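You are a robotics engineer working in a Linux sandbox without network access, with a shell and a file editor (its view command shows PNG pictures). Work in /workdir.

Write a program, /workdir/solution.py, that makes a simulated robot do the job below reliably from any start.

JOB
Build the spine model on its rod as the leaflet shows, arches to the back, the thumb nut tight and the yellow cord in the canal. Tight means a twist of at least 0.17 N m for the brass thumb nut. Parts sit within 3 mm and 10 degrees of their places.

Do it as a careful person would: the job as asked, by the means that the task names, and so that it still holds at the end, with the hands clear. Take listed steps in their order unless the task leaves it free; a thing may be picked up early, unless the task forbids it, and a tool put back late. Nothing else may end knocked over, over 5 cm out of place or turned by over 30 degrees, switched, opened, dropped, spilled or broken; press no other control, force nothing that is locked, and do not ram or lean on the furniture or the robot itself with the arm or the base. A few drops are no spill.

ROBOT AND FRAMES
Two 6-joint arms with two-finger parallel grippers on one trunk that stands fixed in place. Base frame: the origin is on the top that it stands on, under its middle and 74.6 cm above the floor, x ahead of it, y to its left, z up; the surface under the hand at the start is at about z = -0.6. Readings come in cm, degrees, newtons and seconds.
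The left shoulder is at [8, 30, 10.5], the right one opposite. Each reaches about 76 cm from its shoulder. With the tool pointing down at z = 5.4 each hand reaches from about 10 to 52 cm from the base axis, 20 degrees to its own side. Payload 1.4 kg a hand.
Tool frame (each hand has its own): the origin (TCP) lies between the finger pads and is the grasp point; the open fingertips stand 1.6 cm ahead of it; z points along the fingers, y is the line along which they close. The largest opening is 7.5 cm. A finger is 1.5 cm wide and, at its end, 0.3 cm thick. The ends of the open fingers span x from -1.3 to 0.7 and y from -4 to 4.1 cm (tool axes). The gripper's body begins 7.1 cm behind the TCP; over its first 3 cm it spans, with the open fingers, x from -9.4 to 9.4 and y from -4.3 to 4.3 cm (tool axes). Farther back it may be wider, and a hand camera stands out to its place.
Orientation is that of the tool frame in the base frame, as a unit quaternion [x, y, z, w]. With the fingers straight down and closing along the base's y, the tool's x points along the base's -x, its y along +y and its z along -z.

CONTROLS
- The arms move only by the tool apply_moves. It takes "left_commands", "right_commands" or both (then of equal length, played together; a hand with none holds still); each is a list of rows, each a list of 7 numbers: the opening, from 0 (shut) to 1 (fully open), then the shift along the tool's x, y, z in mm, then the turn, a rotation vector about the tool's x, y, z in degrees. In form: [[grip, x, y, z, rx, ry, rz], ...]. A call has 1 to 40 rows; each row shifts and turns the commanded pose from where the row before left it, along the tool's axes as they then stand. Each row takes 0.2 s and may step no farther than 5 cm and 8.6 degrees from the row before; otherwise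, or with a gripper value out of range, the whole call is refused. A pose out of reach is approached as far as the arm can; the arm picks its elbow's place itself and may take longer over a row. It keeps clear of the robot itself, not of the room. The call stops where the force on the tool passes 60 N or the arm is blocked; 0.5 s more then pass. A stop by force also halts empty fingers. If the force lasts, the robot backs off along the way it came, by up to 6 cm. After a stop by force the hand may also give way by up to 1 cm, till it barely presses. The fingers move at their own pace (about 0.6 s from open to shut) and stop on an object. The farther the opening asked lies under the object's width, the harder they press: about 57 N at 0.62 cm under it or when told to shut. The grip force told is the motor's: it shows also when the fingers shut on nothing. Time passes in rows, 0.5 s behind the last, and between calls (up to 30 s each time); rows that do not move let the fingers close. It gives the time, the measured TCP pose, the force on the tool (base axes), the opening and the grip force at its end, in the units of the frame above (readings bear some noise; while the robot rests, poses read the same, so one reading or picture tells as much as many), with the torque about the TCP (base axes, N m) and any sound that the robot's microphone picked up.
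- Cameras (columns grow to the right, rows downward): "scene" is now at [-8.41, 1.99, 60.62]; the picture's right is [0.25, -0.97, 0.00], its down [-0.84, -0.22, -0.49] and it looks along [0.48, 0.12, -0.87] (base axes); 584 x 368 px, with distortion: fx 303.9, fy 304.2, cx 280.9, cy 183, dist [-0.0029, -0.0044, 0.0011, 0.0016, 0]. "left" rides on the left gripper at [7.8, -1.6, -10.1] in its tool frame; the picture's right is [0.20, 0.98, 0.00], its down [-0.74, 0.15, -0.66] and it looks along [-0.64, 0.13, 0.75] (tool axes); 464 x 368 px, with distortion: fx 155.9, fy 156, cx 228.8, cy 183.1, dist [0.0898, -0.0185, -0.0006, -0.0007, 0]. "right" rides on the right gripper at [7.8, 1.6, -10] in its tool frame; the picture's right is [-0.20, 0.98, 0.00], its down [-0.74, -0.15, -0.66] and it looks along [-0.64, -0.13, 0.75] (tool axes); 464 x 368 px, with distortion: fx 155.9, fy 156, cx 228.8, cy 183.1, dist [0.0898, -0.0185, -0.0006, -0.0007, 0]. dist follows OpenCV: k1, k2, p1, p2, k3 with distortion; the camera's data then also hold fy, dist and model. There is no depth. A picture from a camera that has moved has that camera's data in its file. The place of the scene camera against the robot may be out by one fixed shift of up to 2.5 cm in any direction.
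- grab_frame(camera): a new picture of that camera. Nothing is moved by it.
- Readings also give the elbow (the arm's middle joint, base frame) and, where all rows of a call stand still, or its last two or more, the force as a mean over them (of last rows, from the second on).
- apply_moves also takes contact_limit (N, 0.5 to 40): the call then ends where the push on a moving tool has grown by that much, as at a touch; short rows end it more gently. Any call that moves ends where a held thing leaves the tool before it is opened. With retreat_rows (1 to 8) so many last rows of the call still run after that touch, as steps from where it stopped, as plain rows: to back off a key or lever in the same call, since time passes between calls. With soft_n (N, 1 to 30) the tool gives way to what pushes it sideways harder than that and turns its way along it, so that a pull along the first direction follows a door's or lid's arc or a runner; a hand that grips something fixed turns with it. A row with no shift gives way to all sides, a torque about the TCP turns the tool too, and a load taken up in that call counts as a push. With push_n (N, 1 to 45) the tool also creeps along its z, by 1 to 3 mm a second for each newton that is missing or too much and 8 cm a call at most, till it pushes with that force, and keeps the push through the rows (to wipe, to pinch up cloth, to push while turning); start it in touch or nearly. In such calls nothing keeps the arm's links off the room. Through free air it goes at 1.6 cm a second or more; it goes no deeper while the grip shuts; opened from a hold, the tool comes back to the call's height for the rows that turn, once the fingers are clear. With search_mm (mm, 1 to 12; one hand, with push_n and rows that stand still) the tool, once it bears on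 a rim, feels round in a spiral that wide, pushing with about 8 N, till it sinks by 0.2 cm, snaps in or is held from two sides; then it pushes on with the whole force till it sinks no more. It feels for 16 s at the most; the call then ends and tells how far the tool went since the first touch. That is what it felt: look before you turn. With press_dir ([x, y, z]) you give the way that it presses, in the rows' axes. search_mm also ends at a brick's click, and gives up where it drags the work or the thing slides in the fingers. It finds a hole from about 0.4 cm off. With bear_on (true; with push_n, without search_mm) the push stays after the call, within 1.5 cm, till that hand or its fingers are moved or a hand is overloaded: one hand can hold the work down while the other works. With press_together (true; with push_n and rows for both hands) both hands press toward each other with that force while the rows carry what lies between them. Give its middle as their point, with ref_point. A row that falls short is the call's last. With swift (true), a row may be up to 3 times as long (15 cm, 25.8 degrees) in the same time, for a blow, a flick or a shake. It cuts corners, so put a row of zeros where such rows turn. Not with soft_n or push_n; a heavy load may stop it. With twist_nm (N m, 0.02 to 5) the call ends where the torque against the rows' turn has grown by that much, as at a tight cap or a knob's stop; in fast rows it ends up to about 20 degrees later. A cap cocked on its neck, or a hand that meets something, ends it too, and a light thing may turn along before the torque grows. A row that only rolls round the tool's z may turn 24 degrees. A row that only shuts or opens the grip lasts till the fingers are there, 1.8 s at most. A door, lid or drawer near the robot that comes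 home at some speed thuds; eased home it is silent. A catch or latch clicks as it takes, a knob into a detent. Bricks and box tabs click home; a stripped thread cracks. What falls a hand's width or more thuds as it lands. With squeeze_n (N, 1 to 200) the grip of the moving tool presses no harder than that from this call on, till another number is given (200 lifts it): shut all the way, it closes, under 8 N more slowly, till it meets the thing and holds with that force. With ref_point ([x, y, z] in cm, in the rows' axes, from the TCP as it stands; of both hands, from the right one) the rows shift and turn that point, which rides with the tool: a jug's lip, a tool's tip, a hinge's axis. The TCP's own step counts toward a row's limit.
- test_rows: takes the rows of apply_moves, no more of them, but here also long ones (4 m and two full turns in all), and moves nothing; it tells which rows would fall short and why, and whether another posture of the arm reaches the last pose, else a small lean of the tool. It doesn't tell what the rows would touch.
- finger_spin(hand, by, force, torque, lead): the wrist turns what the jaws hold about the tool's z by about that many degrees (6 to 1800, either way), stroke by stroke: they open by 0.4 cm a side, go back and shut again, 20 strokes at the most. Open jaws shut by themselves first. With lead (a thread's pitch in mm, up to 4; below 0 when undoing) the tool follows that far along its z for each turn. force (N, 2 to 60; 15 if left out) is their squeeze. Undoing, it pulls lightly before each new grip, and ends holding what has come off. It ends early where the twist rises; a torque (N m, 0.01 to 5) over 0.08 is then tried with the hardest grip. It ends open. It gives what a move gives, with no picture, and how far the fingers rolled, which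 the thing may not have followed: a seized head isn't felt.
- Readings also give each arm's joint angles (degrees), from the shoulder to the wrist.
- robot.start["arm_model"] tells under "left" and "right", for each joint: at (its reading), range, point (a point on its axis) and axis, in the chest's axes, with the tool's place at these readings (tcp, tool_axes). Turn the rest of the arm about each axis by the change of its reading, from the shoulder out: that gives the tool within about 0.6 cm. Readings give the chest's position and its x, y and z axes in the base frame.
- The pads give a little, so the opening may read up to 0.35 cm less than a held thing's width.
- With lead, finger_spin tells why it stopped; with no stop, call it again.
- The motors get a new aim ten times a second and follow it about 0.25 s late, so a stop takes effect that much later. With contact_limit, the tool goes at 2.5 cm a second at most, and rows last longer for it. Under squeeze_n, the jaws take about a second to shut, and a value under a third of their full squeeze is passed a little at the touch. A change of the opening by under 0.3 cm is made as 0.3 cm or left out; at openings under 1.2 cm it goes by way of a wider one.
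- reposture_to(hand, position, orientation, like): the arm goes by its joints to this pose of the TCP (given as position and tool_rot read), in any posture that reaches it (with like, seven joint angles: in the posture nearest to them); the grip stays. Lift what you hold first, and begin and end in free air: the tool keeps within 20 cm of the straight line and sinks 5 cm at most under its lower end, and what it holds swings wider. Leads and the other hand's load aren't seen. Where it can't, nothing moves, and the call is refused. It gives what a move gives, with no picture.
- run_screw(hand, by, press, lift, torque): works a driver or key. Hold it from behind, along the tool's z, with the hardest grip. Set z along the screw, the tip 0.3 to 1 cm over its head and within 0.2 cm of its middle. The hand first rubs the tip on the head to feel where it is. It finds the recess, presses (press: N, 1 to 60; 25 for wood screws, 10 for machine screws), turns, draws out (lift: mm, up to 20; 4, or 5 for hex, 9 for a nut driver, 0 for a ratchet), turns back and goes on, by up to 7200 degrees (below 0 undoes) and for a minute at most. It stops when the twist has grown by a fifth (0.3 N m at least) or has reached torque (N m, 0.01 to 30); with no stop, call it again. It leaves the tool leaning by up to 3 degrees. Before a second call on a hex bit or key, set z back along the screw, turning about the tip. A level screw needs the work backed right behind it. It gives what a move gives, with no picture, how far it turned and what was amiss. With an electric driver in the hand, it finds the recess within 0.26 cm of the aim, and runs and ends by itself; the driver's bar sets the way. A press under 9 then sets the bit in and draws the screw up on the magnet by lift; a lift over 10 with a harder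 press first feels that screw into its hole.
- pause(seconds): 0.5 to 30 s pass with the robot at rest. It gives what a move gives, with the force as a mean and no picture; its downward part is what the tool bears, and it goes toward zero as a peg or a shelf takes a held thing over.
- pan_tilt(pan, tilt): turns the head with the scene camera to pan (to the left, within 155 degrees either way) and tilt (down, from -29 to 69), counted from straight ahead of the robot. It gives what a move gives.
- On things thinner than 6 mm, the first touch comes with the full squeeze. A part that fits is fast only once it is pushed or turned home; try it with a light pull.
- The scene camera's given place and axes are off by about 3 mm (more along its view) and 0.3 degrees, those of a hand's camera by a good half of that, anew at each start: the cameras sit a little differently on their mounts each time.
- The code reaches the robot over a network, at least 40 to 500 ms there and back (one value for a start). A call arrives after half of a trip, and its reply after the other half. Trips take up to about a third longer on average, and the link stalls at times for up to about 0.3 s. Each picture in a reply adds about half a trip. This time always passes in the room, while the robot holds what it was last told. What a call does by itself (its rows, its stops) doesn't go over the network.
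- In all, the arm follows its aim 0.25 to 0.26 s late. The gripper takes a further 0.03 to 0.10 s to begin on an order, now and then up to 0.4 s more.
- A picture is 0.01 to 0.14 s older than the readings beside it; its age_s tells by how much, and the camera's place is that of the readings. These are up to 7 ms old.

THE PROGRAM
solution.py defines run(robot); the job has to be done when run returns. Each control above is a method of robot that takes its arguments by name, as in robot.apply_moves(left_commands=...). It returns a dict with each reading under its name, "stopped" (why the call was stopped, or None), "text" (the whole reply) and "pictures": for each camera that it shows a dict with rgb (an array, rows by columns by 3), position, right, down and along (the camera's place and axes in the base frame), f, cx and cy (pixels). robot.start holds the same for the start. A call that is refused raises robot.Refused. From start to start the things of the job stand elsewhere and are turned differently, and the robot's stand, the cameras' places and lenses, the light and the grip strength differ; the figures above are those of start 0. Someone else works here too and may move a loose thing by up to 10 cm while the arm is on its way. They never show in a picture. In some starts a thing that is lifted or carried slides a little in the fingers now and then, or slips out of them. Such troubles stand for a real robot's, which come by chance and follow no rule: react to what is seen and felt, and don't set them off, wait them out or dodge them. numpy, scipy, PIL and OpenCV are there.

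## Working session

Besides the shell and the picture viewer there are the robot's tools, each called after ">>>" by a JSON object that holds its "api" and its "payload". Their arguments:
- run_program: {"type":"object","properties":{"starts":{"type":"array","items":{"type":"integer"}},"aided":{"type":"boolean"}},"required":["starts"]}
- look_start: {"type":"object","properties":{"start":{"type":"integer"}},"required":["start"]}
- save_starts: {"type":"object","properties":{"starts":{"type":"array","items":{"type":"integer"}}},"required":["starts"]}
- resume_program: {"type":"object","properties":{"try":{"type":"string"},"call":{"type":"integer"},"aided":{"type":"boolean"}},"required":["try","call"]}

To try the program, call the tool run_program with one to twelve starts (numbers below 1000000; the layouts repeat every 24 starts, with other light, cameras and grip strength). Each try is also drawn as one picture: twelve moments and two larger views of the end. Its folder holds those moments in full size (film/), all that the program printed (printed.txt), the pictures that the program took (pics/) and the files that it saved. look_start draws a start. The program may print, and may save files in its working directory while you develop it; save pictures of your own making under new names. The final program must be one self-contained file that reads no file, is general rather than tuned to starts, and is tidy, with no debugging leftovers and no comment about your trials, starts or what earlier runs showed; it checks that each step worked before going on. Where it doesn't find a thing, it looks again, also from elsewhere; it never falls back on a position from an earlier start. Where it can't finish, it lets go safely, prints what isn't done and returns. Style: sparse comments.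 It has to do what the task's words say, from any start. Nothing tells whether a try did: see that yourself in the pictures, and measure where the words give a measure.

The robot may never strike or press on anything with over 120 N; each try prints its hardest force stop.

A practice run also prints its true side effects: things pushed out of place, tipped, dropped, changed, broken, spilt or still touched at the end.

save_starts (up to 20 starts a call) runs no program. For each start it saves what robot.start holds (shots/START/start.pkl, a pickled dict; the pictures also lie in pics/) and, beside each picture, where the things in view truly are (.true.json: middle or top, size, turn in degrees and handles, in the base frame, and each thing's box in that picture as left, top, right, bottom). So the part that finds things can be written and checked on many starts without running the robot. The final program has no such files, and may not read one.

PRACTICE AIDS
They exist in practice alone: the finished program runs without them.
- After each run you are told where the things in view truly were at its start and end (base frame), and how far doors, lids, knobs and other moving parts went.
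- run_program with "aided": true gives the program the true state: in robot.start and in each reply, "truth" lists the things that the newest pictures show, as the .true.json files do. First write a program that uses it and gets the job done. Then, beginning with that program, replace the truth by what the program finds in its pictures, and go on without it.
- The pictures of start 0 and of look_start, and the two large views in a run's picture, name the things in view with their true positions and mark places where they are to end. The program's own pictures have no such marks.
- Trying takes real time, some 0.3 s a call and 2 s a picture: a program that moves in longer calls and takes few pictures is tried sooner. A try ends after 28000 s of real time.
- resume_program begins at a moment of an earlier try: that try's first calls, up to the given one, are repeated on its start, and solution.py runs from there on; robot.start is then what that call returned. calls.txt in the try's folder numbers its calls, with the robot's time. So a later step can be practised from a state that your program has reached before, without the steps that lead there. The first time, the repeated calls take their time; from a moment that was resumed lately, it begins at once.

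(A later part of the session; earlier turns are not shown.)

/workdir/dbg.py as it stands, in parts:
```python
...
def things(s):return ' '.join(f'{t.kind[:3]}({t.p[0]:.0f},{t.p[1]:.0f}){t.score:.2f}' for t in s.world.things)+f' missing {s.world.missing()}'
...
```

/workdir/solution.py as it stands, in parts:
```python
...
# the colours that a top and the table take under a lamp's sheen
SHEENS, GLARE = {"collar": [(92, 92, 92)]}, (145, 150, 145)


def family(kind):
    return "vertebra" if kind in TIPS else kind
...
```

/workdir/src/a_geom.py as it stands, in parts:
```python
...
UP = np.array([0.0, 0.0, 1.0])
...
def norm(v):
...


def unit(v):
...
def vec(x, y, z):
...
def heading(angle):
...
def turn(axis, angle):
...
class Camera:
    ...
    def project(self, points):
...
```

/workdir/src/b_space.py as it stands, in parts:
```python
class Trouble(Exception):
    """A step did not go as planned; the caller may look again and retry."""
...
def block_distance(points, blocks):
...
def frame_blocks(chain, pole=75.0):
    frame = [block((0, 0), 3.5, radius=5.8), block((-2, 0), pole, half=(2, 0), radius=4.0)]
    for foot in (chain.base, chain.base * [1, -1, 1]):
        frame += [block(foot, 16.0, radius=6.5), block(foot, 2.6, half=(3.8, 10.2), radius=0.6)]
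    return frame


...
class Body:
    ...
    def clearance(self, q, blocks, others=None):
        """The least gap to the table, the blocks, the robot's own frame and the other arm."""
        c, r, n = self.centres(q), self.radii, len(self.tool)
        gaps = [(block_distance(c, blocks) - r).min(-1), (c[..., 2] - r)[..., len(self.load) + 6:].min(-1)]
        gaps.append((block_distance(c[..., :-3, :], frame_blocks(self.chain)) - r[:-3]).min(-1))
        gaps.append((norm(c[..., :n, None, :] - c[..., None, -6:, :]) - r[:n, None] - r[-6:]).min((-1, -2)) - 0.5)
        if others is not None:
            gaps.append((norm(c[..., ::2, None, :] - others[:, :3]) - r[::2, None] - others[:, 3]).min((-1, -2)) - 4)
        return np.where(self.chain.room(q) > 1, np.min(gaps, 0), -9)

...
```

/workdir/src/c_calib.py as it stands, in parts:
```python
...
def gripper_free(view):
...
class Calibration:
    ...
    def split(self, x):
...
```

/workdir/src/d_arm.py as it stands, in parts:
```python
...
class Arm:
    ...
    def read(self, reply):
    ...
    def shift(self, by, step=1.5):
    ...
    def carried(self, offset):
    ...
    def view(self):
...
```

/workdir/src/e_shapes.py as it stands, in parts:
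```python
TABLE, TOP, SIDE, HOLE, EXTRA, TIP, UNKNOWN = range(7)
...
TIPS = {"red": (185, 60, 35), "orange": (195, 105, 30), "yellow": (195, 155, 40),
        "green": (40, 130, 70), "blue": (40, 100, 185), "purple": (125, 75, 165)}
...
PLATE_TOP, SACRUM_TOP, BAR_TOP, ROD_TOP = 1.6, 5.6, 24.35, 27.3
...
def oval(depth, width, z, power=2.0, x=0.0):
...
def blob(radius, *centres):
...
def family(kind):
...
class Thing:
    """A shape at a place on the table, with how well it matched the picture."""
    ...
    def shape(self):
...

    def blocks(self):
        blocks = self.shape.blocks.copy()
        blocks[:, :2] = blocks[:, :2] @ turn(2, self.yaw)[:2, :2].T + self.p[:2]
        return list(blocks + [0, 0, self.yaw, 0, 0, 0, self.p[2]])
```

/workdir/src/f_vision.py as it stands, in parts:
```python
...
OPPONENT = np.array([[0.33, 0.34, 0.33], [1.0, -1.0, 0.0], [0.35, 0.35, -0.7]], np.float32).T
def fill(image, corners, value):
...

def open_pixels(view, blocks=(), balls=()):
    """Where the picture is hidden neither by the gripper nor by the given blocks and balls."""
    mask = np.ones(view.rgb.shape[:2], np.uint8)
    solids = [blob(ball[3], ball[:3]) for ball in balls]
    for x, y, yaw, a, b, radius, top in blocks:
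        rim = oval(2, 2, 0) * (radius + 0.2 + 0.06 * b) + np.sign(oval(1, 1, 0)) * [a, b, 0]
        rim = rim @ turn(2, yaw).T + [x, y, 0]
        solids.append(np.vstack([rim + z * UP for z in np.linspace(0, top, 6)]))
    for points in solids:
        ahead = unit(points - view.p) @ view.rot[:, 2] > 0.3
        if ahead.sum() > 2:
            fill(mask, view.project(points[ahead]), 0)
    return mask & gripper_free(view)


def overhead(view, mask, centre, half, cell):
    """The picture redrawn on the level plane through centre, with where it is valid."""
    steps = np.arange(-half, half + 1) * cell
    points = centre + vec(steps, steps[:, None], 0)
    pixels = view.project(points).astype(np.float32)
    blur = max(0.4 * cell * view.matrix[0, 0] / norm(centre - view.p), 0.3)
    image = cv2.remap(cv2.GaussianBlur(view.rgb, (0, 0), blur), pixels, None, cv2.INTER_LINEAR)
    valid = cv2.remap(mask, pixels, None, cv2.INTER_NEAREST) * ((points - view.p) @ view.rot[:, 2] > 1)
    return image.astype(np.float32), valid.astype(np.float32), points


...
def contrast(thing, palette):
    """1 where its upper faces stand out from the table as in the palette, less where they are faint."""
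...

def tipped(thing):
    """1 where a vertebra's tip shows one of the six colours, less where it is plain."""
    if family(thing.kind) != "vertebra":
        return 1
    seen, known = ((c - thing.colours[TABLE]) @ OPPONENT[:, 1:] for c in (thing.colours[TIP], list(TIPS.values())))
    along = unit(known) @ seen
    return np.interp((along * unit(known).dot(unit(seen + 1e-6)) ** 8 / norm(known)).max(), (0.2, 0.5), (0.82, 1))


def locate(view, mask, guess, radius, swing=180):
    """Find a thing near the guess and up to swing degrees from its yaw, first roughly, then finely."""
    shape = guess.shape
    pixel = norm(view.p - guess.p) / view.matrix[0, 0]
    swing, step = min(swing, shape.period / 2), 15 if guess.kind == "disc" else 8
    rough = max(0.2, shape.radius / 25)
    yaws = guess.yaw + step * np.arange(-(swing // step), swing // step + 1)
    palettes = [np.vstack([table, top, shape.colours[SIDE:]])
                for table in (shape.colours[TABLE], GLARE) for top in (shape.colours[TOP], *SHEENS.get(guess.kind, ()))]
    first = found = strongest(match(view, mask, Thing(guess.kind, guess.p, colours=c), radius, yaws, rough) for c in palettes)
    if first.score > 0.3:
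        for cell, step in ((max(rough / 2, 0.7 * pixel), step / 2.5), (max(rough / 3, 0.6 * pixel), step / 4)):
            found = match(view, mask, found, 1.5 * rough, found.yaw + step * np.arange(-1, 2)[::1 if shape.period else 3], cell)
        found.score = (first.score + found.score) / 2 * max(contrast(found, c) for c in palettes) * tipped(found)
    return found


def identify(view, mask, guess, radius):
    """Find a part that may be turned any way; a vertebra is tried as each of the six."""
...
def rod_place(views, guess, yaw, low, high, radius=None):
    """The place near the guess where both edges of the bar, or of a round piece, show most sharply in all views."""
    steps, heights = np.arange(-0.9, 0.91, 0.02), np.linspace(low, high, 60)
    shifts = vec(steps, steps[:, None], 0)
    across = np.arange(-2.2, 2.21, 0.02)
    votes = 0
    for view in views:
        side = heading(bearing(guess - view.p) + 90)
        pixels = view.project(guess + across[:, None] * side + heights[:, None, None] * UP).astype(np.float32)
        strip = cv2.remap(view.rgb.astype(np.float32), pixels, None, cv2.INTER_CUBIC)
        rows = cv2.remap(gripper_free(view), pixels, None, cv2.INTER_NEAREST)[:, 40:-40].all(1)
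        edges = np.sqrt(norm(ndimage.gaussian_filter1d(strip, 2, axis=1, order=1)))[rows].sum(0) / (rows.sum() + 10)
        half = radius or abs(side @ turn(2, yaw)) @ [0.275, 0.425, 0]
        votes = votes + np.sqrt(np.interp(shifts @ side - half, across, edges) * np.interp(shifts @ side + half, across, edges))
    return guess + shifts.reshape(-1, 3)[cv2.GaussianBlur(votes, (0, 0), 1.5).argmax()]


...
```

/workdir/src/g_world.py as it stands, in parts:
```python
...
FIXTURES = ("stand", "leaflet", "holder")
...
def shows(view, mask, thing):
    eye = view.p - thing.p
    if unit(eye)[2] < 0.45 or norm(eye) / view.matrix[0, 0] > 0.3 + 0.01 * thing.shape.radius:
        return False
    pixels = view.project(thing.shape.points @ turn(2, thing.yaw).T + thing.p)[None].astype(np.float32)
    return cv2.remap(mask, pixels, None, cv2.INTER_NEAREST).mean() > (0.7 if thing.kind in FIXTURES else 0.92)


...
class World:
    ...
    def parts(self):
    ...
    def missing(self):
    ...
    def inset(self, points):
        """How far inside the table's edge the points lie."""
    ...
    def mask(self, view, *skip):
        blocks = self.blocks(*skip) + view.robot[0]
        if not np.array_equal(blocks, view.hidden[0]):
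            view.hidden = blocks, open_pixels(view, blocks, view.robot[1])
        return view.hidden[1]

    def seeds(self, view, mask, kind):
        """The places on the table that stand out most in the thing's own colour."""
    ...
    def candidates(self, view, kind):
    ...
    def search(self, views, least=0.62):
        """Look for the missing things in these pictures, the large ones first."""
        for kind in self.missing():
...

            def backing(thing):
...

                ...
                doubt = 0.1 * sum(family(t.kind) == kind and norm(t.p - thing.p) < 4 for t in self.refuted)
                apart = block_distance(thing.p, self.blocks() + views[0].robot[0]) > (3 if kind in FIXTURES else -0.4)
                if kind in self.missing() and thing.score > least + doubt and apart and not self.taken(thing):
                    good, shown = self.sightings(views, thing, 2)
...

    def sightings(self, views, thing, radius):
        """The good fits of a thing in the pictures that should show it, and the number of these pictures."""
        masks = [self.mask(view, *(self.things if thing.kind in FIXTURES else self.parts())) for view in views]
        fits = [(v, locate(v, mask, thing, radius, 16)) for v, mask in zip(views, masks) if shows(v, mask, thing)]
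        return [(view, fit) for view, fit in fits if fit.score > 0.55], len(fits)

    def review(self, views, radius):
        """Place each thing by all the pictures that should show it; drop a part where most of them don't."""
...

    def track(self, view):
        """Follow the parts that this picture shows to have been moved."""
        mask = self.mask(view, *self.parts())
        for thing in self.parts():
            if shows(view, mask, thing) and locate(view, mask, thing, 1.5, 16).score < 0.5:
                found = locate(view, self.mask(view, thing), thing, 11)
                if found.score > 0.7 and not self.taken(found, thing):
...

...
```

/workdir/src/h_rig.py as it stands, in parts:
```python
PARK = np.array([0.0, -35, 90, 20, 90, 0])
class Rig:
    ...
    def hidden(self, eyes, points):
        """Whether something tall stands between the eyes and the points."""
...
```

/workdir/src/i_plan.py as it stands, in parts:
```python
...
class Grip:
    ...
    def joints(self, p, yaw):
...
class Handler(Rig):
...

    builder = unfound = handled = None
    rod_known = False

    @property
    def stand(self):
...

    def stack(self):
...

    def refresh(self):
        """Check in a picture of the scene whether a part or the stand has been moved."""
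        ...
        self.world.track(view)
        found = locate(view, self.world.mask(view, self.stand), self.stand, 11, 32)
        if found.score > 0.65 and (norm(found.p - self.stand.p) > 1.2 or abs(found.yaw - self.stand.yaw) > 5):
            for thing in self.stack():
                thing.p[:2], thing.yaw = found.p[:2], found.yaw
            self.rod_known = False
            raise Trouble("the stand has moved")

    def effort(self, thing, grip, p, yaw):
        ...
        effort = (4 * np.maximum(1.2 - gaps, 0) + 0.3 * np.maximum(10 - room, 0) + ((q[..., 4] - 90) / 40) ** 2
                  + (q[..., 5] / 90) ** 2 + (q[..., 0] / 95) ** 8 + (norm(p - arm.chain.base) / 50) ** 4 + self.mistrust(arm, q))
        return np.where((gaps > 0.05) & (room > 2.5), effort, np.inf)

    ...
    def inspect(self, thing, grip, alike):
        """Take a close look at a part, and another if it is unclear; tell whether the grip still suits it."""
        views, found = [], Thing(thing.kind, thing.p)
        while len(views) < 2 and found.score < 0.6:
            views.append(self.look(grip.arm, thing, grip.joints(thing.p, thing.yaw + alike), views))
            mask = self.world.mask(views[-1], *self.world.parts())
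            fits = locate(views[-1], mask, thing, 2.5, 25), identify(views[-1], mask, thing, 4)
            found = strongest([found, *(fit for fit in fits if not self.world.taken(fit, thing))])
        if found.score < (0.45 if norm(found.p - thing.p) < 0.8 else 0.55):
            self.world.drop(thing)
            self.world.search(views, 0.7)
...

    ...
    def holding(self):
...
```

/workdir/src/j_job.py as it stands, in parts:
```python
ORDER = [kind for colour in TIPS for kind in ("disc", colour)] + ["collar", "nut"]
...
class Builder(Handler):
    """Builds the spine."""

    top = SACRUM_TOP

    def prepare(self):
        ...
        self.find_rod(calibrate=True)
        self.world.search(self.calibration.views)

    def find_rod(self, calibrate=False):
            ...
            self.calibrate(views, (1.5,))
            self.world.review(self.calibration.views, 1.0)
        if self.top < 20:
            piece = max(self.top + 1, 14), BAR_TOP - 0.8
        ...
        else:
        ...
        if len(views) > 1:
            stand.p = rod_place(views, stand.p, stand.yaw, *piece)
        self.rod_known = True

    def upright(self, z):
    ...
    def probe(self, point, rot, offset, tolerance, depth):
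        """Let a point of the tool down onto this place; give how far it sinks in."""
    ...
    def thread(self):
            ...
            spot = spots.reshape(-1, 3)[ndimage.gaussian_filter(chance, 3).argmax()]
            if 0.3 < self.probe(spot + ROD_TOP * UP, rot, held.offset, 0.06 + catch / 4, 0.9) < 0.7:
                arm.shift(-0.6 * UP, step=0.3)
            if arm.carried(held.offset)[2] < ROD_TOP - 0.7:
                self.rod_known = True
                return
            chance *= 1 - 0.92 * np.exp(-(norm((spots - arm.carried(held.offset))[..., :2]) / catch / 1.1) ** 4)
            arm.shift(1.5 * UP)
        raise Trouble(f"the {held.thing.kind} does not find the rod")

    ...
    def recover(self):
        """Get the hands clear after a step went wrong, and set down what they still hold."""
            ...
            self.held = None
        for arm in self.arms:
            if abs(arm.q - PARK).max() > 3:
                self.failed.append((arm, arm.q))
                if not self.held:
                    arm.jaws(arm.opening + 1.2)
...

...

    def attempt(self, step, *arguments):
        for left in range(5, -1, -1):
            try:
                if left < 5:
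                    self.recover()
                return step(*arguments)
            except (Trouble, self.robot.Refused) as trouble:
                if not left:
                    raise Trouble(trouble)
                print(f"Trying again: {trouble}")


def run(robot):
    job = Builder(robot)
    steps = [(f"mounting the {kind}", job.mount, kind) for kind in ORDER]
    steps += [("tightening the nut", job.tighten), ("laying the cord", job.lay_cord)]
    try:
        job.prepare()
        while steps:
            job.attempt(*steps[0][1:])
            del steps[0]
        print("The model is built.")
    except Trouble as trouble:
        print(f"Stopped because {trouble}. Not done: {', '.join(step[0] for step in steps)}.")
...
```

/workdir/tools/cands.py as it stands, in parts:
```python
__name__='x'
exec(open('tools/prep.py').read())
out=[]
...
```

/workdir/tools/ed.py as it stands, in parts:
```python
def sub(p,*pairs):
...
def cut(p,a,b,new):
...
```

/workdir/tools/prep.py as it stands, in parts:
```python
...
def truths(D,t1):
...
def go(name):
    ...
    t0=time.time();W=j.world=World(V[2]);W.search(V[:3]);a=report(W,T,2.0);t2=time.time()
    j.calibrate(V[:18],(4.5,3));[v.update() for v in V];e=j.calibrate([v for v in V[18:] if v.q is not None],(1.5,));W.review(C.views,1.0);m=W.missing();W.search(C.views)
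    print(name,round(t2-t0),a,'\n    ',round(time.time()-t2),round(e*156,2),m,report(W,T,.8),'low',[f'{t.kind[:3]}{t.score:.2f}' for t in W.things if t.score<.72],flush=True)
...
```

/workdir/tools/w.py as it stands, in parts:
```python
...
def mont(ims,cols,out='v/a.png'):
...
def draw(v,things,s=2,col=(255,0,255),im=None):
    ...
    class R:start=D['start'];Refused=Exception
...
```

View /workdir/v/a.png

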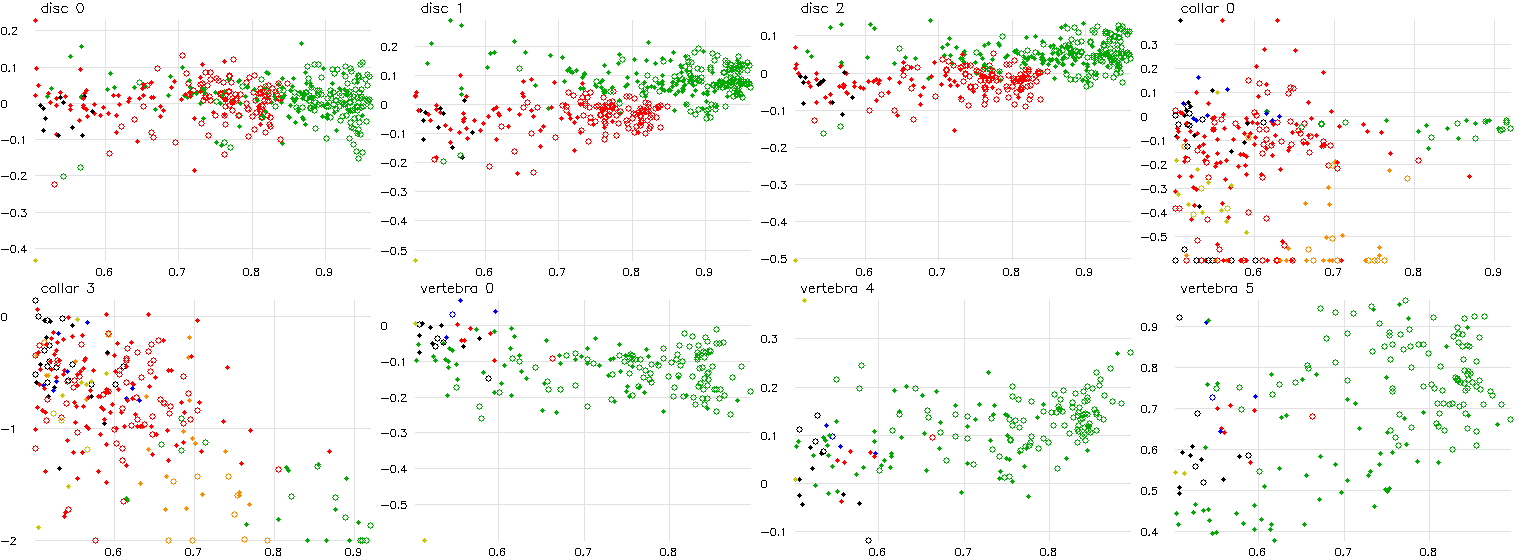

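```bash
cd /workdir && cat tools/ed.py && grep -n "hidden" src/c_calib.py && cat > /tmp/e.py <<'E'
exec(open('tools/ed.py').read())
sub('src/e_shapes.py','''GLARE = {"collar": [(92, 92, 92)]}, (145, 150, 145)
''','''GLARE = {"collar": [(92, 92, 92)]}, (145, 150, 145)
# how much more readily than a vertebra a shape fits a picture
HANDICAP = {"disc": 0.06, "nut": 0.09, "collar": 0.06, "cord": -0.03}
''')
cut('src/f_vision.py','def open_pixels','def overhead','''def block_solid(x, y, yaw, a, b, radius, top):
    rim = oval(2, 2, 0) * (radius + 0.2 + 0.06 * b) + np.sign(oval(1, 1, 0)) * [a, b, 0]
    return np.vstack([rim @ turn(2, yaw).T + [x, y, z] for z in np.linspace(0, top, 6)])


def open_pixels(view, things):
    """Where the picture is hidden neither by the robot nor by these things."""
    mask = np.ones(view.rgb.shape[:2], np.uint8)
    solids = [block_solid(*b) for b in view.robot[0]] + [blob(ball[3], ball[:3]) for ball in view.robot[1]]
    for thing in things:
        if thing.kind == "cord":
            solids += [thing.placed(blob(0.15, *points[::4])) for points, _ in thing.shape.solids]
        else:
            solids += [block_solid(*b) for b in thing.blocks()]
    for points in solids:
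        ahead = unit(points - view.p) @ view.rot[:, 2] > 0.3
        if ahead.sum() > 2:
            fill(mask, view.project(points[ahead]), 0)
    return mask & gripper_free(view)


''')
cut('src/f_vision.py','def tipped','def locate','''def tinted(thing):
    """1 where a disc is bluish, the collar plain and a vertebra's tip of one of the six colours; else less."""
    blue = np.log(np.maximum(thing.colours, 1) + 8) @ [-1, 0, 1]
    if thing.kind == "disc":
        return np.interp(blue[TOP], (-0.06, 0.02), (0.85, 1))
    if thing.kind == "collar":
        return np.interp(abs(blue[TOP] - blue[TABLE] + 0.04), (0.1, 0.25), (1, 0.8))
    if family(thing.kind) != "vertebra":
        return 1
    seen, known = ((c - thing.colours[TABLE]) @ OPPONENT[:, 1:] for c in (thing.colours[TIP], list(TIPS.values())))
    along = unit(known) @ seen
    return np.interp((along * unit(known).dot(unit(seen + 1e-6)) ** 8 / norm(known)).max(), (0.2, 0.5), (0.82, 1))


''')
sub('src/f_vision.py','''        found.score = (first.score + found.score) / 2 * max(contrast(found, c) for c in palettes) * tipped(found)
''','''        found.score = (first.score + found.score) / 2 - HANDICAP.get(guess.kind, 0)
        found.score *= max(contrast(found, c) for c in palettes) * tinted(found)
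''','''cv2.GaussianBlur(votes, (0, 0), 1.5).argmax()]''','''(cv2.GaussianBlur(votes, (0, 0), 1.5) / (2 + norm(shifts) ** 2)).argmax()]''')
sub('src/e_shapes.py','''    def blocks(self):
        blocks = self.shape''','''    def placed(self, points):
        return points @ turn(2, self.yaw).T + self.p

    def blocks(self):
        blocks = self.shape''')
sub('src/g_world.py','thing.shape.points @ turn(2, thing.yaw).T + thing.p','thing.placed(thing.shape.points)',
'''        blocks = self.blocks(*skip) + view.robot[0]
        if not np.array_equal(blocks, view.hidden[0]):
            view.hidden = blocks, open_pixels(view, blocks, view.robot[1])
        return view.hidden[1]
''','''        key = np.array(self.blocks(*skip)).tobytes()
        if key not in view.masks:
            view.masks[key] = open_pixels(view, [t for t in self.things if t not in skip])
        return view.masks[key]

    def mask_for(self, view, thing):
        """Where nothing can hide the thing; of the parts, only the cord can lie on a disc."""
        if thing.kind in FIXTURES:
            return self.mask(view, *[t for t in self.things if t.p[2] < SACRUM_TOP])
        return self.mask(view, *[t for t in self.parts() if (t.kind, thing.kind) != ("cord", "disc")])
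''','''                apart = block_distance(thing.p, self.blocks() + views[0].robot[0]) > (3 if kind in FIXTURES else -0.4)
''','''                blocks = self.blocks(*[t for t in self.things if {t.kind, kind} == {"cord", "disc"}])
                apart = block_distance(thing.p, blocks + views[0].robot[0]) > (3 if kind in FIXTURES else -0.4)
''','''        masks = [self.mask(view, *(self.things if thing.kind in FIXTURES else self.parts())) for view in views]
''','''        masks = [self.mask_for(view, thing) for view in views]
''','''        mask = self.mask(view, *self.parts())
        for thing in self.parts():
''','''        for thing in self.parts():
            mask = self.mask_for(view, thing)
''')
sub('src/i_plan.py','/ 50) ** 4','/ 51) ** 8','mask = self.world.mask(views[-1], *self.world.parts())','mask = self.world.mask_for(views[-1], thing)',
'''        if found.score < (0.45 if norm(found.p - thing.p) < 0.8 else 0.55):
''','''        mistaken = found.kind == "disc" and identify(views[-1], mask, Thing("vertebra", found.p), 1.5).score > max(found.score - 0.1, 0.62)
        if mistaken or found.score < (0.45 if norm(found.p - thing.p) < 0.8 else 0.55):
            self.failed.append((grip.arm, q))
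''','''        views, found = [], Thing(thing.kind, thing.p)
''','''        views, found, q = [], Thing(thing.kind, thing.p), grip.joints(thing.p, thing.yaw + alike)
''','thing, grip.joints(thing.p, thing.yaw + alike), views','thing, q, views')
sub('src/b_space.py','''        gaps = [(block_distance(c, blocks) - r).min(-1), (c''','''        wide = r + 1.5 * (np.arange(len(r)) > n)
        gaps = [(block_distance(c, blocks) - wide).min(-1), (c''','radius=6.5','radius=7.0')
sub('src/j_job.py','''        self.world.search(self.calibration.views)
''','''        self.world.things = [t for t in self.world.things if t.kind in FIXTURES or family(t.kind) == "vertebra" and t.score > 0.72]
        self.world.search(self.calibration.views)
''')
E
python3 /tmp/e.py; cat tools/mock.py | head -70
```

```text
def sub(p,*pairs):
    s=open(p).read()
    for a,b in zip(pairs[::2],pairs[1::2]):
        assert s.count(a)==1,(p,a,s.count(a));s=s.replace(a,b)
    open(p,'w').write(s)
def cut(p,a,b,new):
    s=open(p).read();i=s.index(a);j=s.index(b,i) if b else len(s);open(p,'w').write(s[:i]+new+s[j:])
10:        self.robot = self.hidden = [], []
import sys;sys.path.insert(0,'tools')
import w;from w import *
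class Mock:
    class Refused(Exception):pass
    def __init__(s,st):
        s.start=st;s.ch={k:Chain(st,k) for k in('left','right')};s.d=dict(st);s.d['text']='';s.q={k:np.array(st[k+'_joint angles'],float)[JOINTS] for k in s.ch};s.P={k:s.ch[k].nominal(s.q[k]) for k in s.ch};s.calls=0;s.width=0;s.tw=0
    def out(s,k):
        a=s.ch[k].nominal_joints(*s.P[k]);q=s.q[k]=np.clip(s.q[k],a-Arm.FRICTION,a+Arm.FRICTION);s.d[k+'_joint angles']=np.insert(q,2,0);s.d[k+'_position']=s.ch[k].nominal(q)[0];return dict(s.d)
    def apply_moves(s,**kw):
        for k in s.ch:
            for r in kw.get(k+'_commands',[]):
                assert norm(r[1:4])<50 and norm(r[4:])<8.6 and 0<=r[0]<=1,r
                p,R=s.P[k];s.P[k]=p+R@r[1:4]/10,R@from_rotvec(r[4:]);s.d[k+'_opening']=r[0]*7.5 or s.width;s.d['clock']+=.2;s.out(k)
        s.d['clock']+=.8;s.calls+=1;s.tw+='twist_nm' in kw;return dict(s.d,stopped='the torque grew' if 'twist_nm' in kw and s.tw>=10 else None)
    def reposture_to(s,hand,position,orientation):s.P[hand]=np.array(position),Rotation.from_quat(orientation).as_matrix();s.d['clock']+=.8;s.calls+=1;return s.out(hand)
    def pause(s,seconds):return dict(s.d)
    def pan_tilt(s,pan,tilt):return dict(s.d)
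    def grab_frame(s,camera):return s.start
def same(view,mask,t,*a):return Thing(t.kind,t.p,t.yaw,.9,t.shape.colours)
w.locate=w.identify=same;w.rod_place=lambda v,p,*a:(LOG.append(f'rod{len(v)}'),p)[1];World.search=World.review=World.name_vertebrae=lambda *a:[]
LOG=[]
class B(Builder):
    def survey(s):
        for a in s.arms:s.fold(a)
        W=s.world=World.__new__(World);W.middle,W.yaw,T=s.layout;W.things=[same(0,0,Thing(*t)) for t in T];W.refuted=[]
        for k in W.missing():
            if k not in FIXTURES:
                k=next(c for c in TIPS if not W.all(c)) if k=='vertebra' else k;s.builder=s.arms[0];t=same(0,0,Thing(k,vec(20,-10,0)));sp,c=s.free_spots(t);t.p=sp[c[:,0].argmin(),0];W.things.append(t)
        return []
    def calibrate(s,*a):return 0
    def explore(s):pass
    def snug(s,*a):super().snug(*a);return .3
    def gauge(s,*a):return 2.4
    def pick(s,t,g):s.robot.width=g.width;LOG.append(f'{t.kind[:2]}{g.arm.side[0].upper()}{g.tilt}'+('*%.0f'%g.cost)*int(g.cost>abs(g.tilt)/40+.1) if (g.twist,g.tilt) not in((0,50),(0,55)) or g.arm is not s.builder else '.');super().pick(t,g)
    def recover(s):raise RuntimeError
def one(n,layout=None):
    m=Mock(ld(f'shots/{n%24}/start.pkl'));job=B(m);job.layout=layout or ld('v/layouts.pkl')[n];LOG.clear();t0=time.time()
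    try:
        job.prepare()
        for k in ORDER:
            try:job.mount(k)
            except Trouble as e:
                LOG.append(f'<<{k}: {e}>>');job.held=None;job.world.things=[t for t in job.world.things if t.kind!=k or k=='disc'];job.world.things.append(Thing(k,job.stand.p+job.top*UP,job.stand.yaw));job.top+=SHAPES[k].height
        m.width=2.3;job.tighten();job.lay_cord();job.park(job.builder)
    except Trouble as e:LOG.append(f'<<{e}>>')
    print(n,job.builder.side[0],round(m.d['clock']),m.calls,round(time.time()-t0),' '.join(LOG).replace(' .','.'),flush=True);return job
if __name__=='__main__':
    for n in map(int,sys.argv[1:]):one(n)
```

```bash
cd /workdir && cat > /tmp/e.py <<'E'
exec(open('tools/ed.py').read())
sub('src/c_calib.py','self.robot = self.hidden = [], []','self.robot, self.masks = ([], []), {}')
sub('src/g_world.py','''            view.masks[key] = open''','''            view.masks = dict(list(view.masks.items())[-2:])
            view.masks[key] = open''','''    def track(self, view):''','''    def revise(self, views):
        """Forget the doubtful parts and look for them anew."""
        self.things = [t for t in self.things if t.kind in FIXTURES or t.score > 0.72]
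        self.search(views)
        self.review(views, 1.0)

    def track(self, view):''')
sub('src/j_job.py','''        self.world.things = [t for t in self.world.things if t.kind in FIXTURES or family(t.kind) == "vertebra" and t.score > 0.72]
        self.world.search(self.calibration.views)
''','','''            self.world.review(self.calibration.views, 1.0)
''','''            self.world.revise(self.calibration.views)
        elif self.stand_moved:
            fits = [fit for _, fit in self.world.sightings(views, stand, 3)[0]] or [stand]
            self.shift_stack(np.median([t.p for t in fits], 0), np.median([t.yaw for t in fits]))
''','''            stand.p = rod_place(views, stand.p, stand.yaw, *piece)
        self.rod_known = True
''','''            self.shift_stack(rod_place(views, stand.p, stand.yaw, *piece), stand.yaw)
        self.rod_known, self.stand_moved = True, False
''','''            if 0.3 < self.probe(spot + ROD_TOP * UP, rot, held.offset, 0.06 + catch / 4, 0.9) < 0.7:
                arm.shift(-0.6 * UP, step=0.3)
''','''            depth = self.probe(spot + ROD_TOP * UP, rot, held.offset, 0.06 + catch / 4, 0.9)
            if depth < -0.5 or not self.holding():
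                raise Trouble(f"the {held.thing.kind} has slid in the fingers")
            if 0.3 < depth < 0.7:
                arm.shift(-0.6 * UP, step=0.3)
''','''            chance *= 1 - 0.92 * np.exp(-(norm((spots - arm.carried(held.offset))[..., :2]) / catch / 1.1) ** 4)
''','''            felt = np.linspace(spot, arm.carried(held.offset), 4)[:, None, None]
            chance *= 1 - 0.92 * np.exp(-(norm((spots - felt)[..., :2]).min(0) / catch) ** 4)
''','''        for arm in self.arms:
            if abs(arm.q - PARK).max() > 3:
                self.failed''','''        for arm in self.arms:
            arm.bias = np.zeros(3)
            if self.builder and abs(arm.q - PARK).max() > 3:
                self.failed''','''    top = SACRUM_TOP
''','''    top, troubled = SACRUM_TOP, False
''')
cut('src/j_job.py','    def attempt(self',None,'''    def attempt(self, step, *arguments):
        for _ in range(6):
            try:
                if self.troubled:
                    self.recover()
                self.troubled = False
                step(*arguments)
                return True
            except Exception as trouble:
                self.troubled = True
                print(f"Trouble: {trouble}")
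        return False


def run(robot):
    job = Builder(robot)
    steps = [("finding the parts", job.prepare), *[(f"mounting the {kind}", job.mount, kind) for kind in ORDER],
             ("tightening the nut", job.tighten), ("laying the cord", job.lay_cord)]
    while steps and job.attempt(*steps[0][1:]):
        del steps[0]
    undone = [step[0] for step in steps] + ([] if job.attempt(job.rest) else ["parking the hands"])
    print(f"Not done: {', '.join(undone)}." if undone else "The model is built.")
''')
sub('src/i_plan.py','''    rod_known = False
''','''    rod_known = stand_moved = False
''','''    def refresh(self):''','''    def shift_stack(self, p, yaw):
        for thing in self.stack():
            thing.p[:2], thing.yaw = p[:2], yaw

    def refresh(self):''','''self.world.mask(view, self.stand), self.stand, 11, 32)
        if found.score > 0.65''','''self.world.mask(view, self.stand), self.stand, 11, 32)
        if found.score > 0.74''','''            for thing in self.stack():
                thing.p[:2], thing.yaw = found.p[:2], found.yaw
            self.rod_known = False
''','''            self.shift_stack(found.p, found.yaw)
            self.rod_known, self.stand_moved = False, True
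''')
sub('tools/prep.py','W.review(C.views,1.0);m=W.missing();W.search(C.views)','m=W.missing();W.revise(C.views)')
E
python3 /tmp/e.py; cat >> dbg.py <<'E'
def traced(n):
    f=getattr(Builder,n)
    def g(s,*a):
        try:return f(s,*a)
        except Trouble:raise
        except Exception:print(traceback.format_exc());raise
    setattr(Builder,n,g)
for _n in('prepare','mount','tighten','lay_cord','recover','rest'):traced(_n)
E
cat tools/sum.py; export OMP_NUM_THREADS=1 OPENBLAS_NUM_THREADS=1; timeout 570 python3 tools/prep.py 037_start64 037_start66 037_start68 037_start70 027_start55 036_start52 036_start58 037_start82
```

```text
import sys,glob,re,numpy as np,ast
for n in sys.argv[1:]:
    d=sorted(glob.glob(f'/workdir/runs/*_start{n}'))[-1];out=[];pr=0
    for l in open(d+'/printed.txt'):
        w=l.split()
        if len(w)<2:continue
        if w[1]=='probe':pr+=1;continue
        if w[1] in('==','gauge') and pr:out.append(f'p{pr}');pr=0
        if w[1]=='==':out.append('|'+(w[3] if w[2]=='mount' else w[2])[:3])
        elif w[1]=='track':out.append(f'TRACK{w[2][:3]}{w[-1]}')
        elif w[1]=='put':out.append('put')
        elif w[1]=='look' and w[4]=='False':out.append(f'LOOK{w[2]}@{w[0]}')
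        elif w[1]=='explore':out.append('EXPL'+''.join(w[2:])+'@'+w[0])
        elif w[1] in('snug','gauge'):out.append(w[1]+w[2])
        elif w[1]=='!!' and 'torque grew' not in l:out.append('\n   '+' '.join(w)[:150]+'\n  ')
        elif not w[0].isdigit():out.append('\n   '+l.strip()[:130]+'\n  ')
        elif w[1]=='final':
            T={k[:2]:(np.array(c),y,t) for k,c,y,t in map(ast.literal_eval,re.findall(r"\(.*?\)",l))}
            if 'sp' in T and 'pu' in T:
                a=np.radians(T['pu'][1]+90);e=T['sp'][0]-T['pu'][0];out.append('cord(%.2f,%.2f,%.2f)%d'%(e[0]*np.cos(a)+e[1]*np.sin(a)+.05,e[1]*np.cos(a)-e[0]*np.sin(a),e[2]+1.65,T['sp'][2]))
        elif w[1]=='end':out.append('end@'+w[0])
    print(n,' '.join(out))
037_start64 26 ['MISS leaflet[60. 40.]', 'FALSE leaflet[61. 47.]0.81'] 
     61 0.17 ['vertebra', 'disc'] ['MISS disc[23. -5.]', 'MISS blue[43. 63.]', 'MISS purple[11. 52.]', 'MISS leaflet[60. 40.]', 'FALSE leaflet[60. 45.]0.73'] low ['ora0.65']
037_start66 26 ['MISS disc[ 20. -67.]', 'MISS cord[ 18. -66.]', 'MISS nut[ 21. -53.]', 'MISS collar[ 47. -65.]', 'FALSE cord[ 23. -55.]0.69'] 
     69 0.14 ['disc', 'nut', 'collar'] ['MISS disc[ 20. -67.]', 'MISS cord[ 18. -66.]', 'MISS nut[ 21. -53.]', 'MISS collar[ 47. -65.]', 'FALSE cord[ 21. -53.]0.65'] low ['blu0.70', 'cor0.65']
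037_start68 23 [] 
     50 0.13 ['vertebra', 'disc'] ['MISS disc[ 12. -19.]', 'MISS disc[ 38. -65.]'] low ['pur0.67']
037_start70 21 ['MISS disc[ 41. -23.]'] 
     45 0.11 ['vertebra', 'disc'] ['MISS disc[ 41. -23.]', 'MISS yellow[48. 61.]'] low []
036_start52 20 ['yaw orange 12', 'MISS yellow[17. 68.]', 'MISS blue[57. 69.]', 'off leaflet 2.6'] 
     33 0.14 ['vertebra'] ['MISS orange[15. 45.]', 'MISS yellow[17. 68.]', 'MISS blue[57. 69.]', 'off leaflet 0.9'] low []
027_start55 23 ['MISS collar[ 61. -58.]'] 
     75 0.16 ['disc', 'collar'] [] low ['blu0.72']
036_start58 23 [] 
     35 0.14 ['vertebra'] [] low []
037_start82 22 [] 
     44 0.13 ['disc'] ['MISS disc[15. 28.]'] low ['pur0.67']
```

```bash
cd /workdir && cat > tools/why.py <<'E'
__name__='x'
exec(open('tools/prep.py').read())
ims=[]
for a in sys.argv[1:]:
    name,kind,x,y=a.split(',');j=job(name);V=j.V[:23];W=j.world;T=truths(j.D,V[-1].t)
    t=min([t for t in T if t.kind==kind],key=lambda t:norm(t.p-vec(float(x),float(y),0)));W.things=[u for u in W.things if u.kind in FIXTURES]+[u for u in T if u.kind not in FIXTURES];row=[]
    for i,v in enumerate(V):
        m=W.mask_for(v,t)
        if shows(v,m,t):f=locate(v,m,t,2,16);row.append((i,f,v))
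    print(a,[(i,round(f.score,2),round(unit(v.p-t.p)[2],2),round(norm(v.p-t.p))) for i,f,v in row])
    r=[]
    for i,f,v in row[:8]:
        c=v.project(t.placed(t.shape.points.mean(0)));im=cv2.resize(cv2.getRectSubPix(v.rgb,(64,64),tuple(map(float,c))),(170,170),interpolation=cv2.INTER_CUBIC);cv2.putText(im,'%d %.2f'%(i,f.score),(2,12),0,.45,(255,255,0));r.append(im)
    ims+=r+[np.zeros((170,170,3),np.uint8)]*(8-len(r))
mont(ims,8)
E
export OMP_NUM_THREADS=1 OPENBLAS_NUM_THREADS=1; python3 tools/why.py 037_start64,disc,23,-5 037_start64,purple,11,52 037_start68,disc,12,-19 037_start68,disc,38,-65 037_start70,disc,41,-23 037_start70,yellow,48,61 037_start82,disc,15,28 037_start66,cord,18,-66 | sed 's/np.float[0-9]*//g'
```

```text
037_start64,disc,23,-5 []
037_start64,purple,11,52 []
037_start68,disc,12,-19 []
037_start68,disc,38,-65 []
037_start70,disc,41,-23 []
037_start70,yellow,48,61 []
037_start82,disc,15,28 []
037_start66,cord,18,-66 [(2, (0.72), (0.64), 93)]
```

View /workdir/v/a.png

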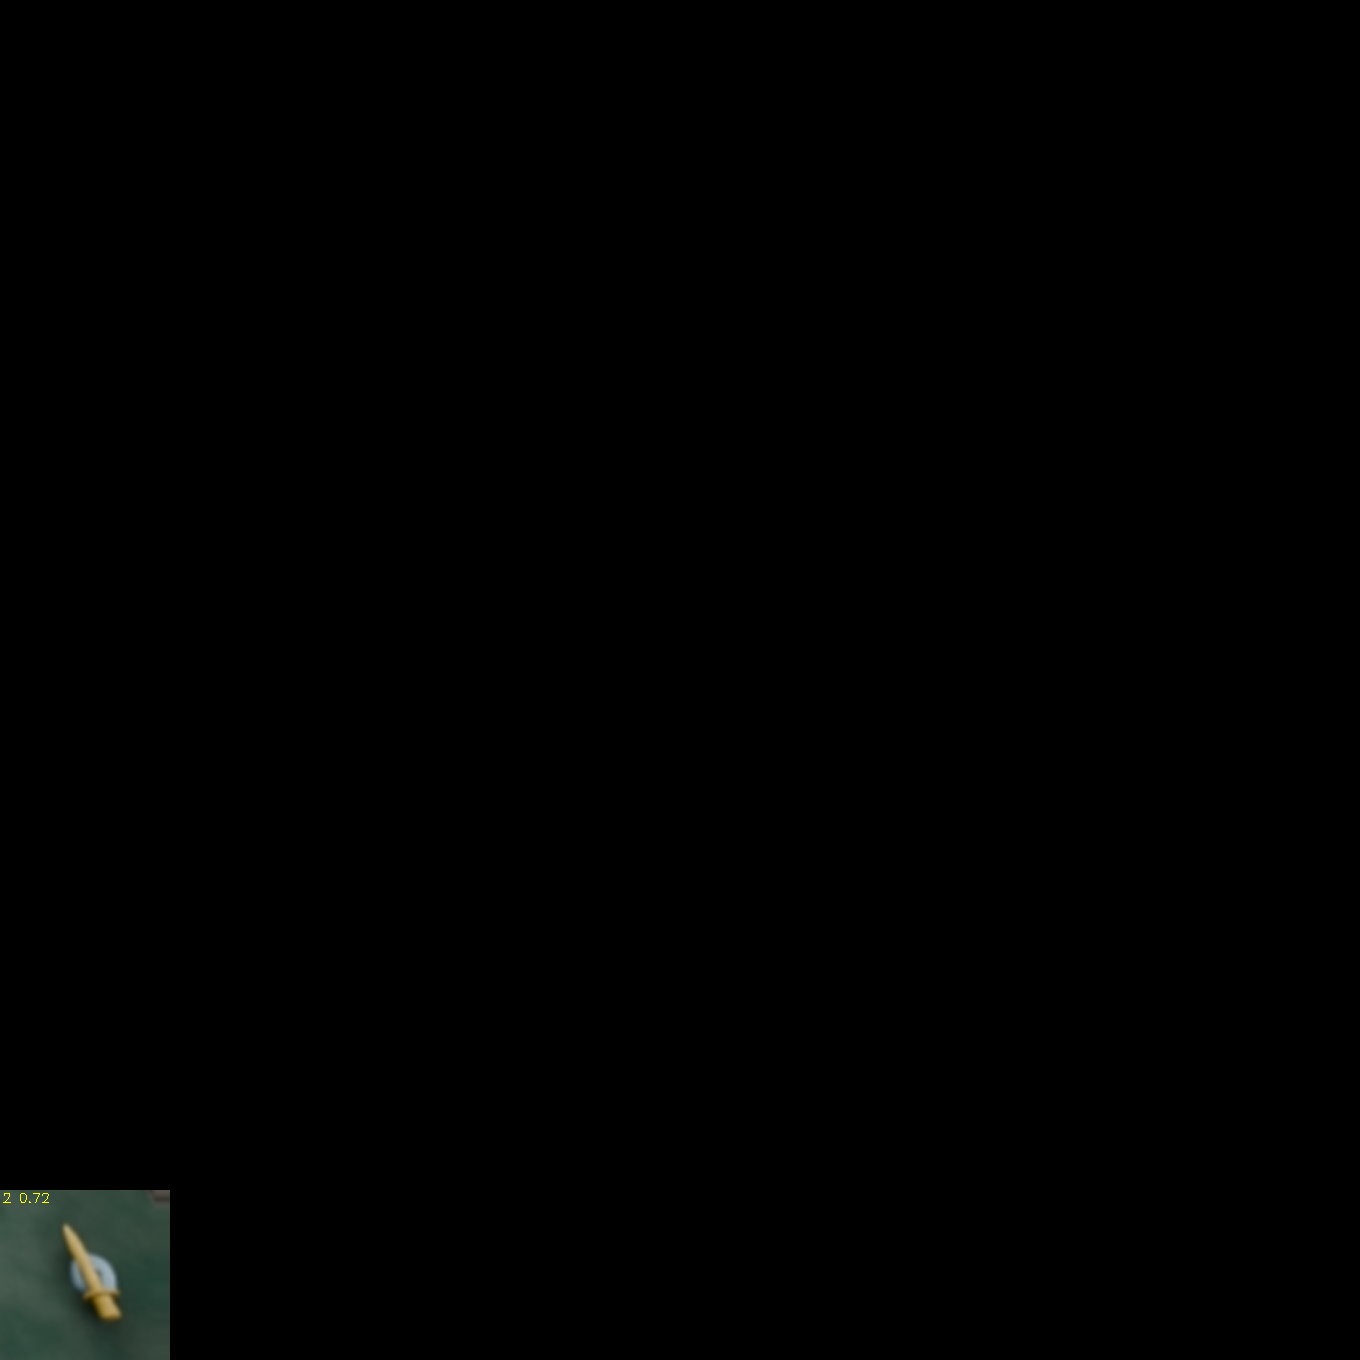

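```bash
cd /workdir && cat > /tmp/e.py <<'E'
exec(open('tools/ed.py').read())
sub('src/g_world.py','''        self.search(views)
        self.review(views, 1.0)
''','''        self.search(views)
''','''anew."""
''','''anew."""
        self.review(views, 1.0)
''')
__name__='x'
exec(open('tools/prep.py').read())
j=job('037_start66');V=j.V;W=j.world;T=truths(j.D,V[22].t);c=[t for t in T if t.kind=='cord'][0];print(c.p,c.yaw,W.inset(c.p))
W.things=[t for t in W.things if t.kind in FIXTURES or t.kind in TIPS]
for i in(1,2):
  v=V[i];print(W.seeds(v,W.mask(v),'cord').round(1).tolist(),[(t.p.round(1),round(t.score,2)) for t in W.candidates(v,'cord')],unit(v.p-c.p)[2],W.mask(v)[tuple(v.project(c.p).astype(int)[::-1])])
print(vars(locate(v,W.mask(v),Thing('cord',c.p+2*heading(c.yaw),W.yaw),4)))
mont([draw(V[i],T,1)//(2-W.mask(V[i]))[...,None] for i in (1,2)],2)
E
python3 /tmp/e.py
```

```text
[ 17.51 -65.79   0.  ] -5.0 12.215695027518706
[[21.1, -52.9, 0.0], [28.6, -60.4, 0.0], [33.1, -0.9, 0.0], [48.1, -30.4, 0.0], [72.6, -26.4, 0.0], [0.1, 7.6, 0.0], [28.1, -39.4, 0.0], [48.1, -40.9, 0.0]] [(array([ 21. , -52.9,   0. ]), np.float64(0.68))] 0.6657515291467614 0
[[20.1, -66.4, 0.0], [28.6, -60.4, 0.0], [21.1, -52.9, 0.0], [33.1, -0.9, 0.0], [48.6, -30.4, 0.0], [28.6, -39.4, 0.0], [-0.4, 7.6, 0.0], [72.6, -26.9, 0.0]] [(array([ 21.5, -66.1,   0. ]), np.float64(0.72)), (array([ 20.9, -52.8,   0. ]), np.float64(0.68))] 0.6436494118198939 1
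{'kind': 'cord', 'p': array([ 21.54, -66.16,   0.  ]), 'yaw': np.float64(-173.0185348123312), 'score': np.float64(0.7072572708129883), 'colours': array([[ 69.88,  82.31,  70.57],
       [193.65, 169.57, 114.57],
       [107.81,  96.53,  49.35],
       [ 72.2 ,  75.61,  48.32]])}
```

View /workdir/v/a.png

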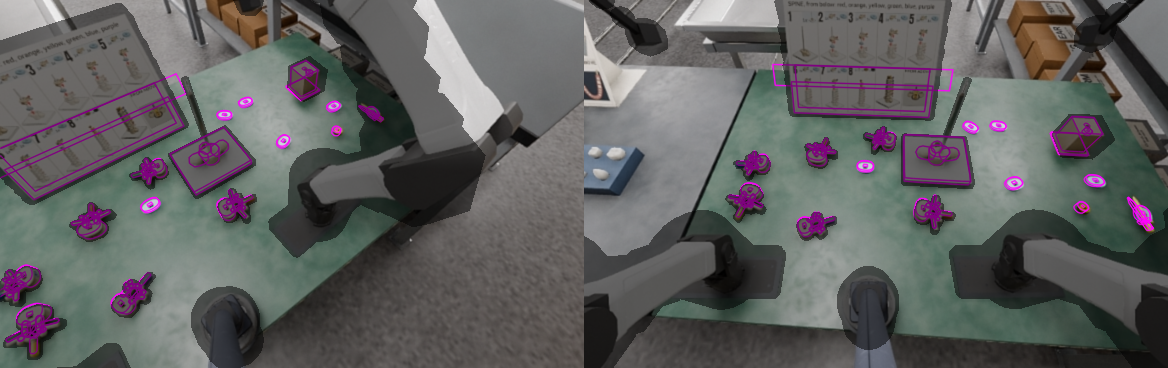

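```bash
cd /workdir && cat > /tmp/e.py <<'E'
__name__='x'
exec(open('tools/prep.py').read())
O=OPPONENT.copy();Ws=(1,.6,.35)
for name in sys.argv[1:]:
    j=job(name);V=j.V;W=j.world;R=[];F=[]
    tt=[t for t,_ in j.D['truth']]
    T=truths(j.D,V[22].t);c=[t for t in T if t.kind=='cord'];n=[t for t in T if t.kind=='nut']
    if not c:continue
    c=c[0];t1=min([float(l.split()[0]) for l in open(glob.glob(f'runs/{name}')[0]+'/printed.txt') if 'pick cord' in l]+[1e9])
    U=[v for i,v in enumerate(V) if v.t<t1 and (i<4 or v.q is not None)]
    for v in [v for v in U if shows(v,W.mask_for(v,c),c)][:9]:
        r=[]
        for w in Ws:
            OPPONENT[:]=O*[w,1,1];f=locate(v,W.mask_for(v,c),Thing('cord',c.p+2*heading(c.yaw)),4);r+=[f.score,norm(f.p-c.p)]
        R.append(r)
    for v in [v for v in U[:25] if n and shows(v,W.mask_for(v,c),n[0])][:4]:
        r=[]
        for w in Ws:OPPONENT[:]=O*[w,1,1];r.append(locate(v,W.mask_for(v,c),Thing('cord',n[0].p),3).score)
        F.append(r)
    if R:R=np.array(R);print(name,len(R),'mean',R[:,::2].mean(0),'min',R[:,::2].min(0),'bad',(R[:,1::2]>1.2).sum(0),'err',np.median(R[:,1::2],0),'nut',np.max(F or [[0]],0))
E
export OMP_NUM_THREADS=1 OPENBLAS_NUM_THREADS=1; python3 /tmp/e.py 037_start64 037_start66 037_start68 037_start70 037_start76 020_start27 & python3 /tmp/e.py 037_start82 036_start52 036_start53 036_start54 027_start49 027_start55; wait
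```

```text
037_start82 9 mean [0.77 0.8  0.84] min [0.74 0.77 0.8 ] bad [0 0 0] err [0.11 0.08 0.08] nut [0.65 0.68 0.71]
036_start52 9 mean [0.74 0.79 0.83] min [0.62 0.71 0.78] bad [0 0 0] err [0.34 0.27 0.26] nut [0.59 0.65 0.68]
036_start53 9 mean [0.69 0.73 0.78] min [0.64 0.69 0.7 ] bad [0 0 1] err [0.81 0.78 0.75] nut [0.63 0.68 0.71]
036_start54 9 mean [0.77 0.8  0.83] min [0.7  0.72 0.75] bad [0 0 0] err [0.69 0.59 0.53] nut [0.64 0.68 0.71]
027_start49 6 mean [0.82 0.84 0.87] min [0.71 0.75 0.8 ] bad [0 0 0] err [0.36 0.32 0.31] nut [0.67 0.71 0.73]
027_start55 9 mean [0.76 0.79 0.82] min [0.7  0.73 0.78] bad [8 9 8] err [1.46 1.46 1.43] nut [0.62 0.66 0.7 ]
037_start64 9 mean [0.8  0.83 0.86] min [0.76 0.78 0.8 ] bad [5 5 5] err [1.26 1.33 1.28] nut [0.64 0.66 0.68]
037_start66 9 mean [0.72 0.77 0.82] min [0.68 0.73 0.79] bad [0 0 0] err [0.8  0.79 0.82] nut [0.68 0.7  0.72]
037_start68 5 mean [0.73 0.8  0.86] min [0.64 0.75 0.83] bad [0 0 0] err [0.9  0.93 0.93] nut [0.6  0.64 0.69]
037_start70 9 mean [0.8  0.83 0.86] min [0.75 0.79 0.82] bad [0 0 0] err [0.24 0.25 0.25] nut [0.6  0.62 0.66]
037_start76 9 mean [0.75 0.78 0.82] min [0.65 0.71 0.77] bad [0 0 0] err [0.37 0.34 0.34] nut [0.61 0.66 0.7 ]
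020_start27 9 mean [0.85 0.86 0.88] min [0.77 0.79 0.82] bad [0 0 0] err [0.75 0.75 0.73] nut [0.57 0.53 0.54]
```

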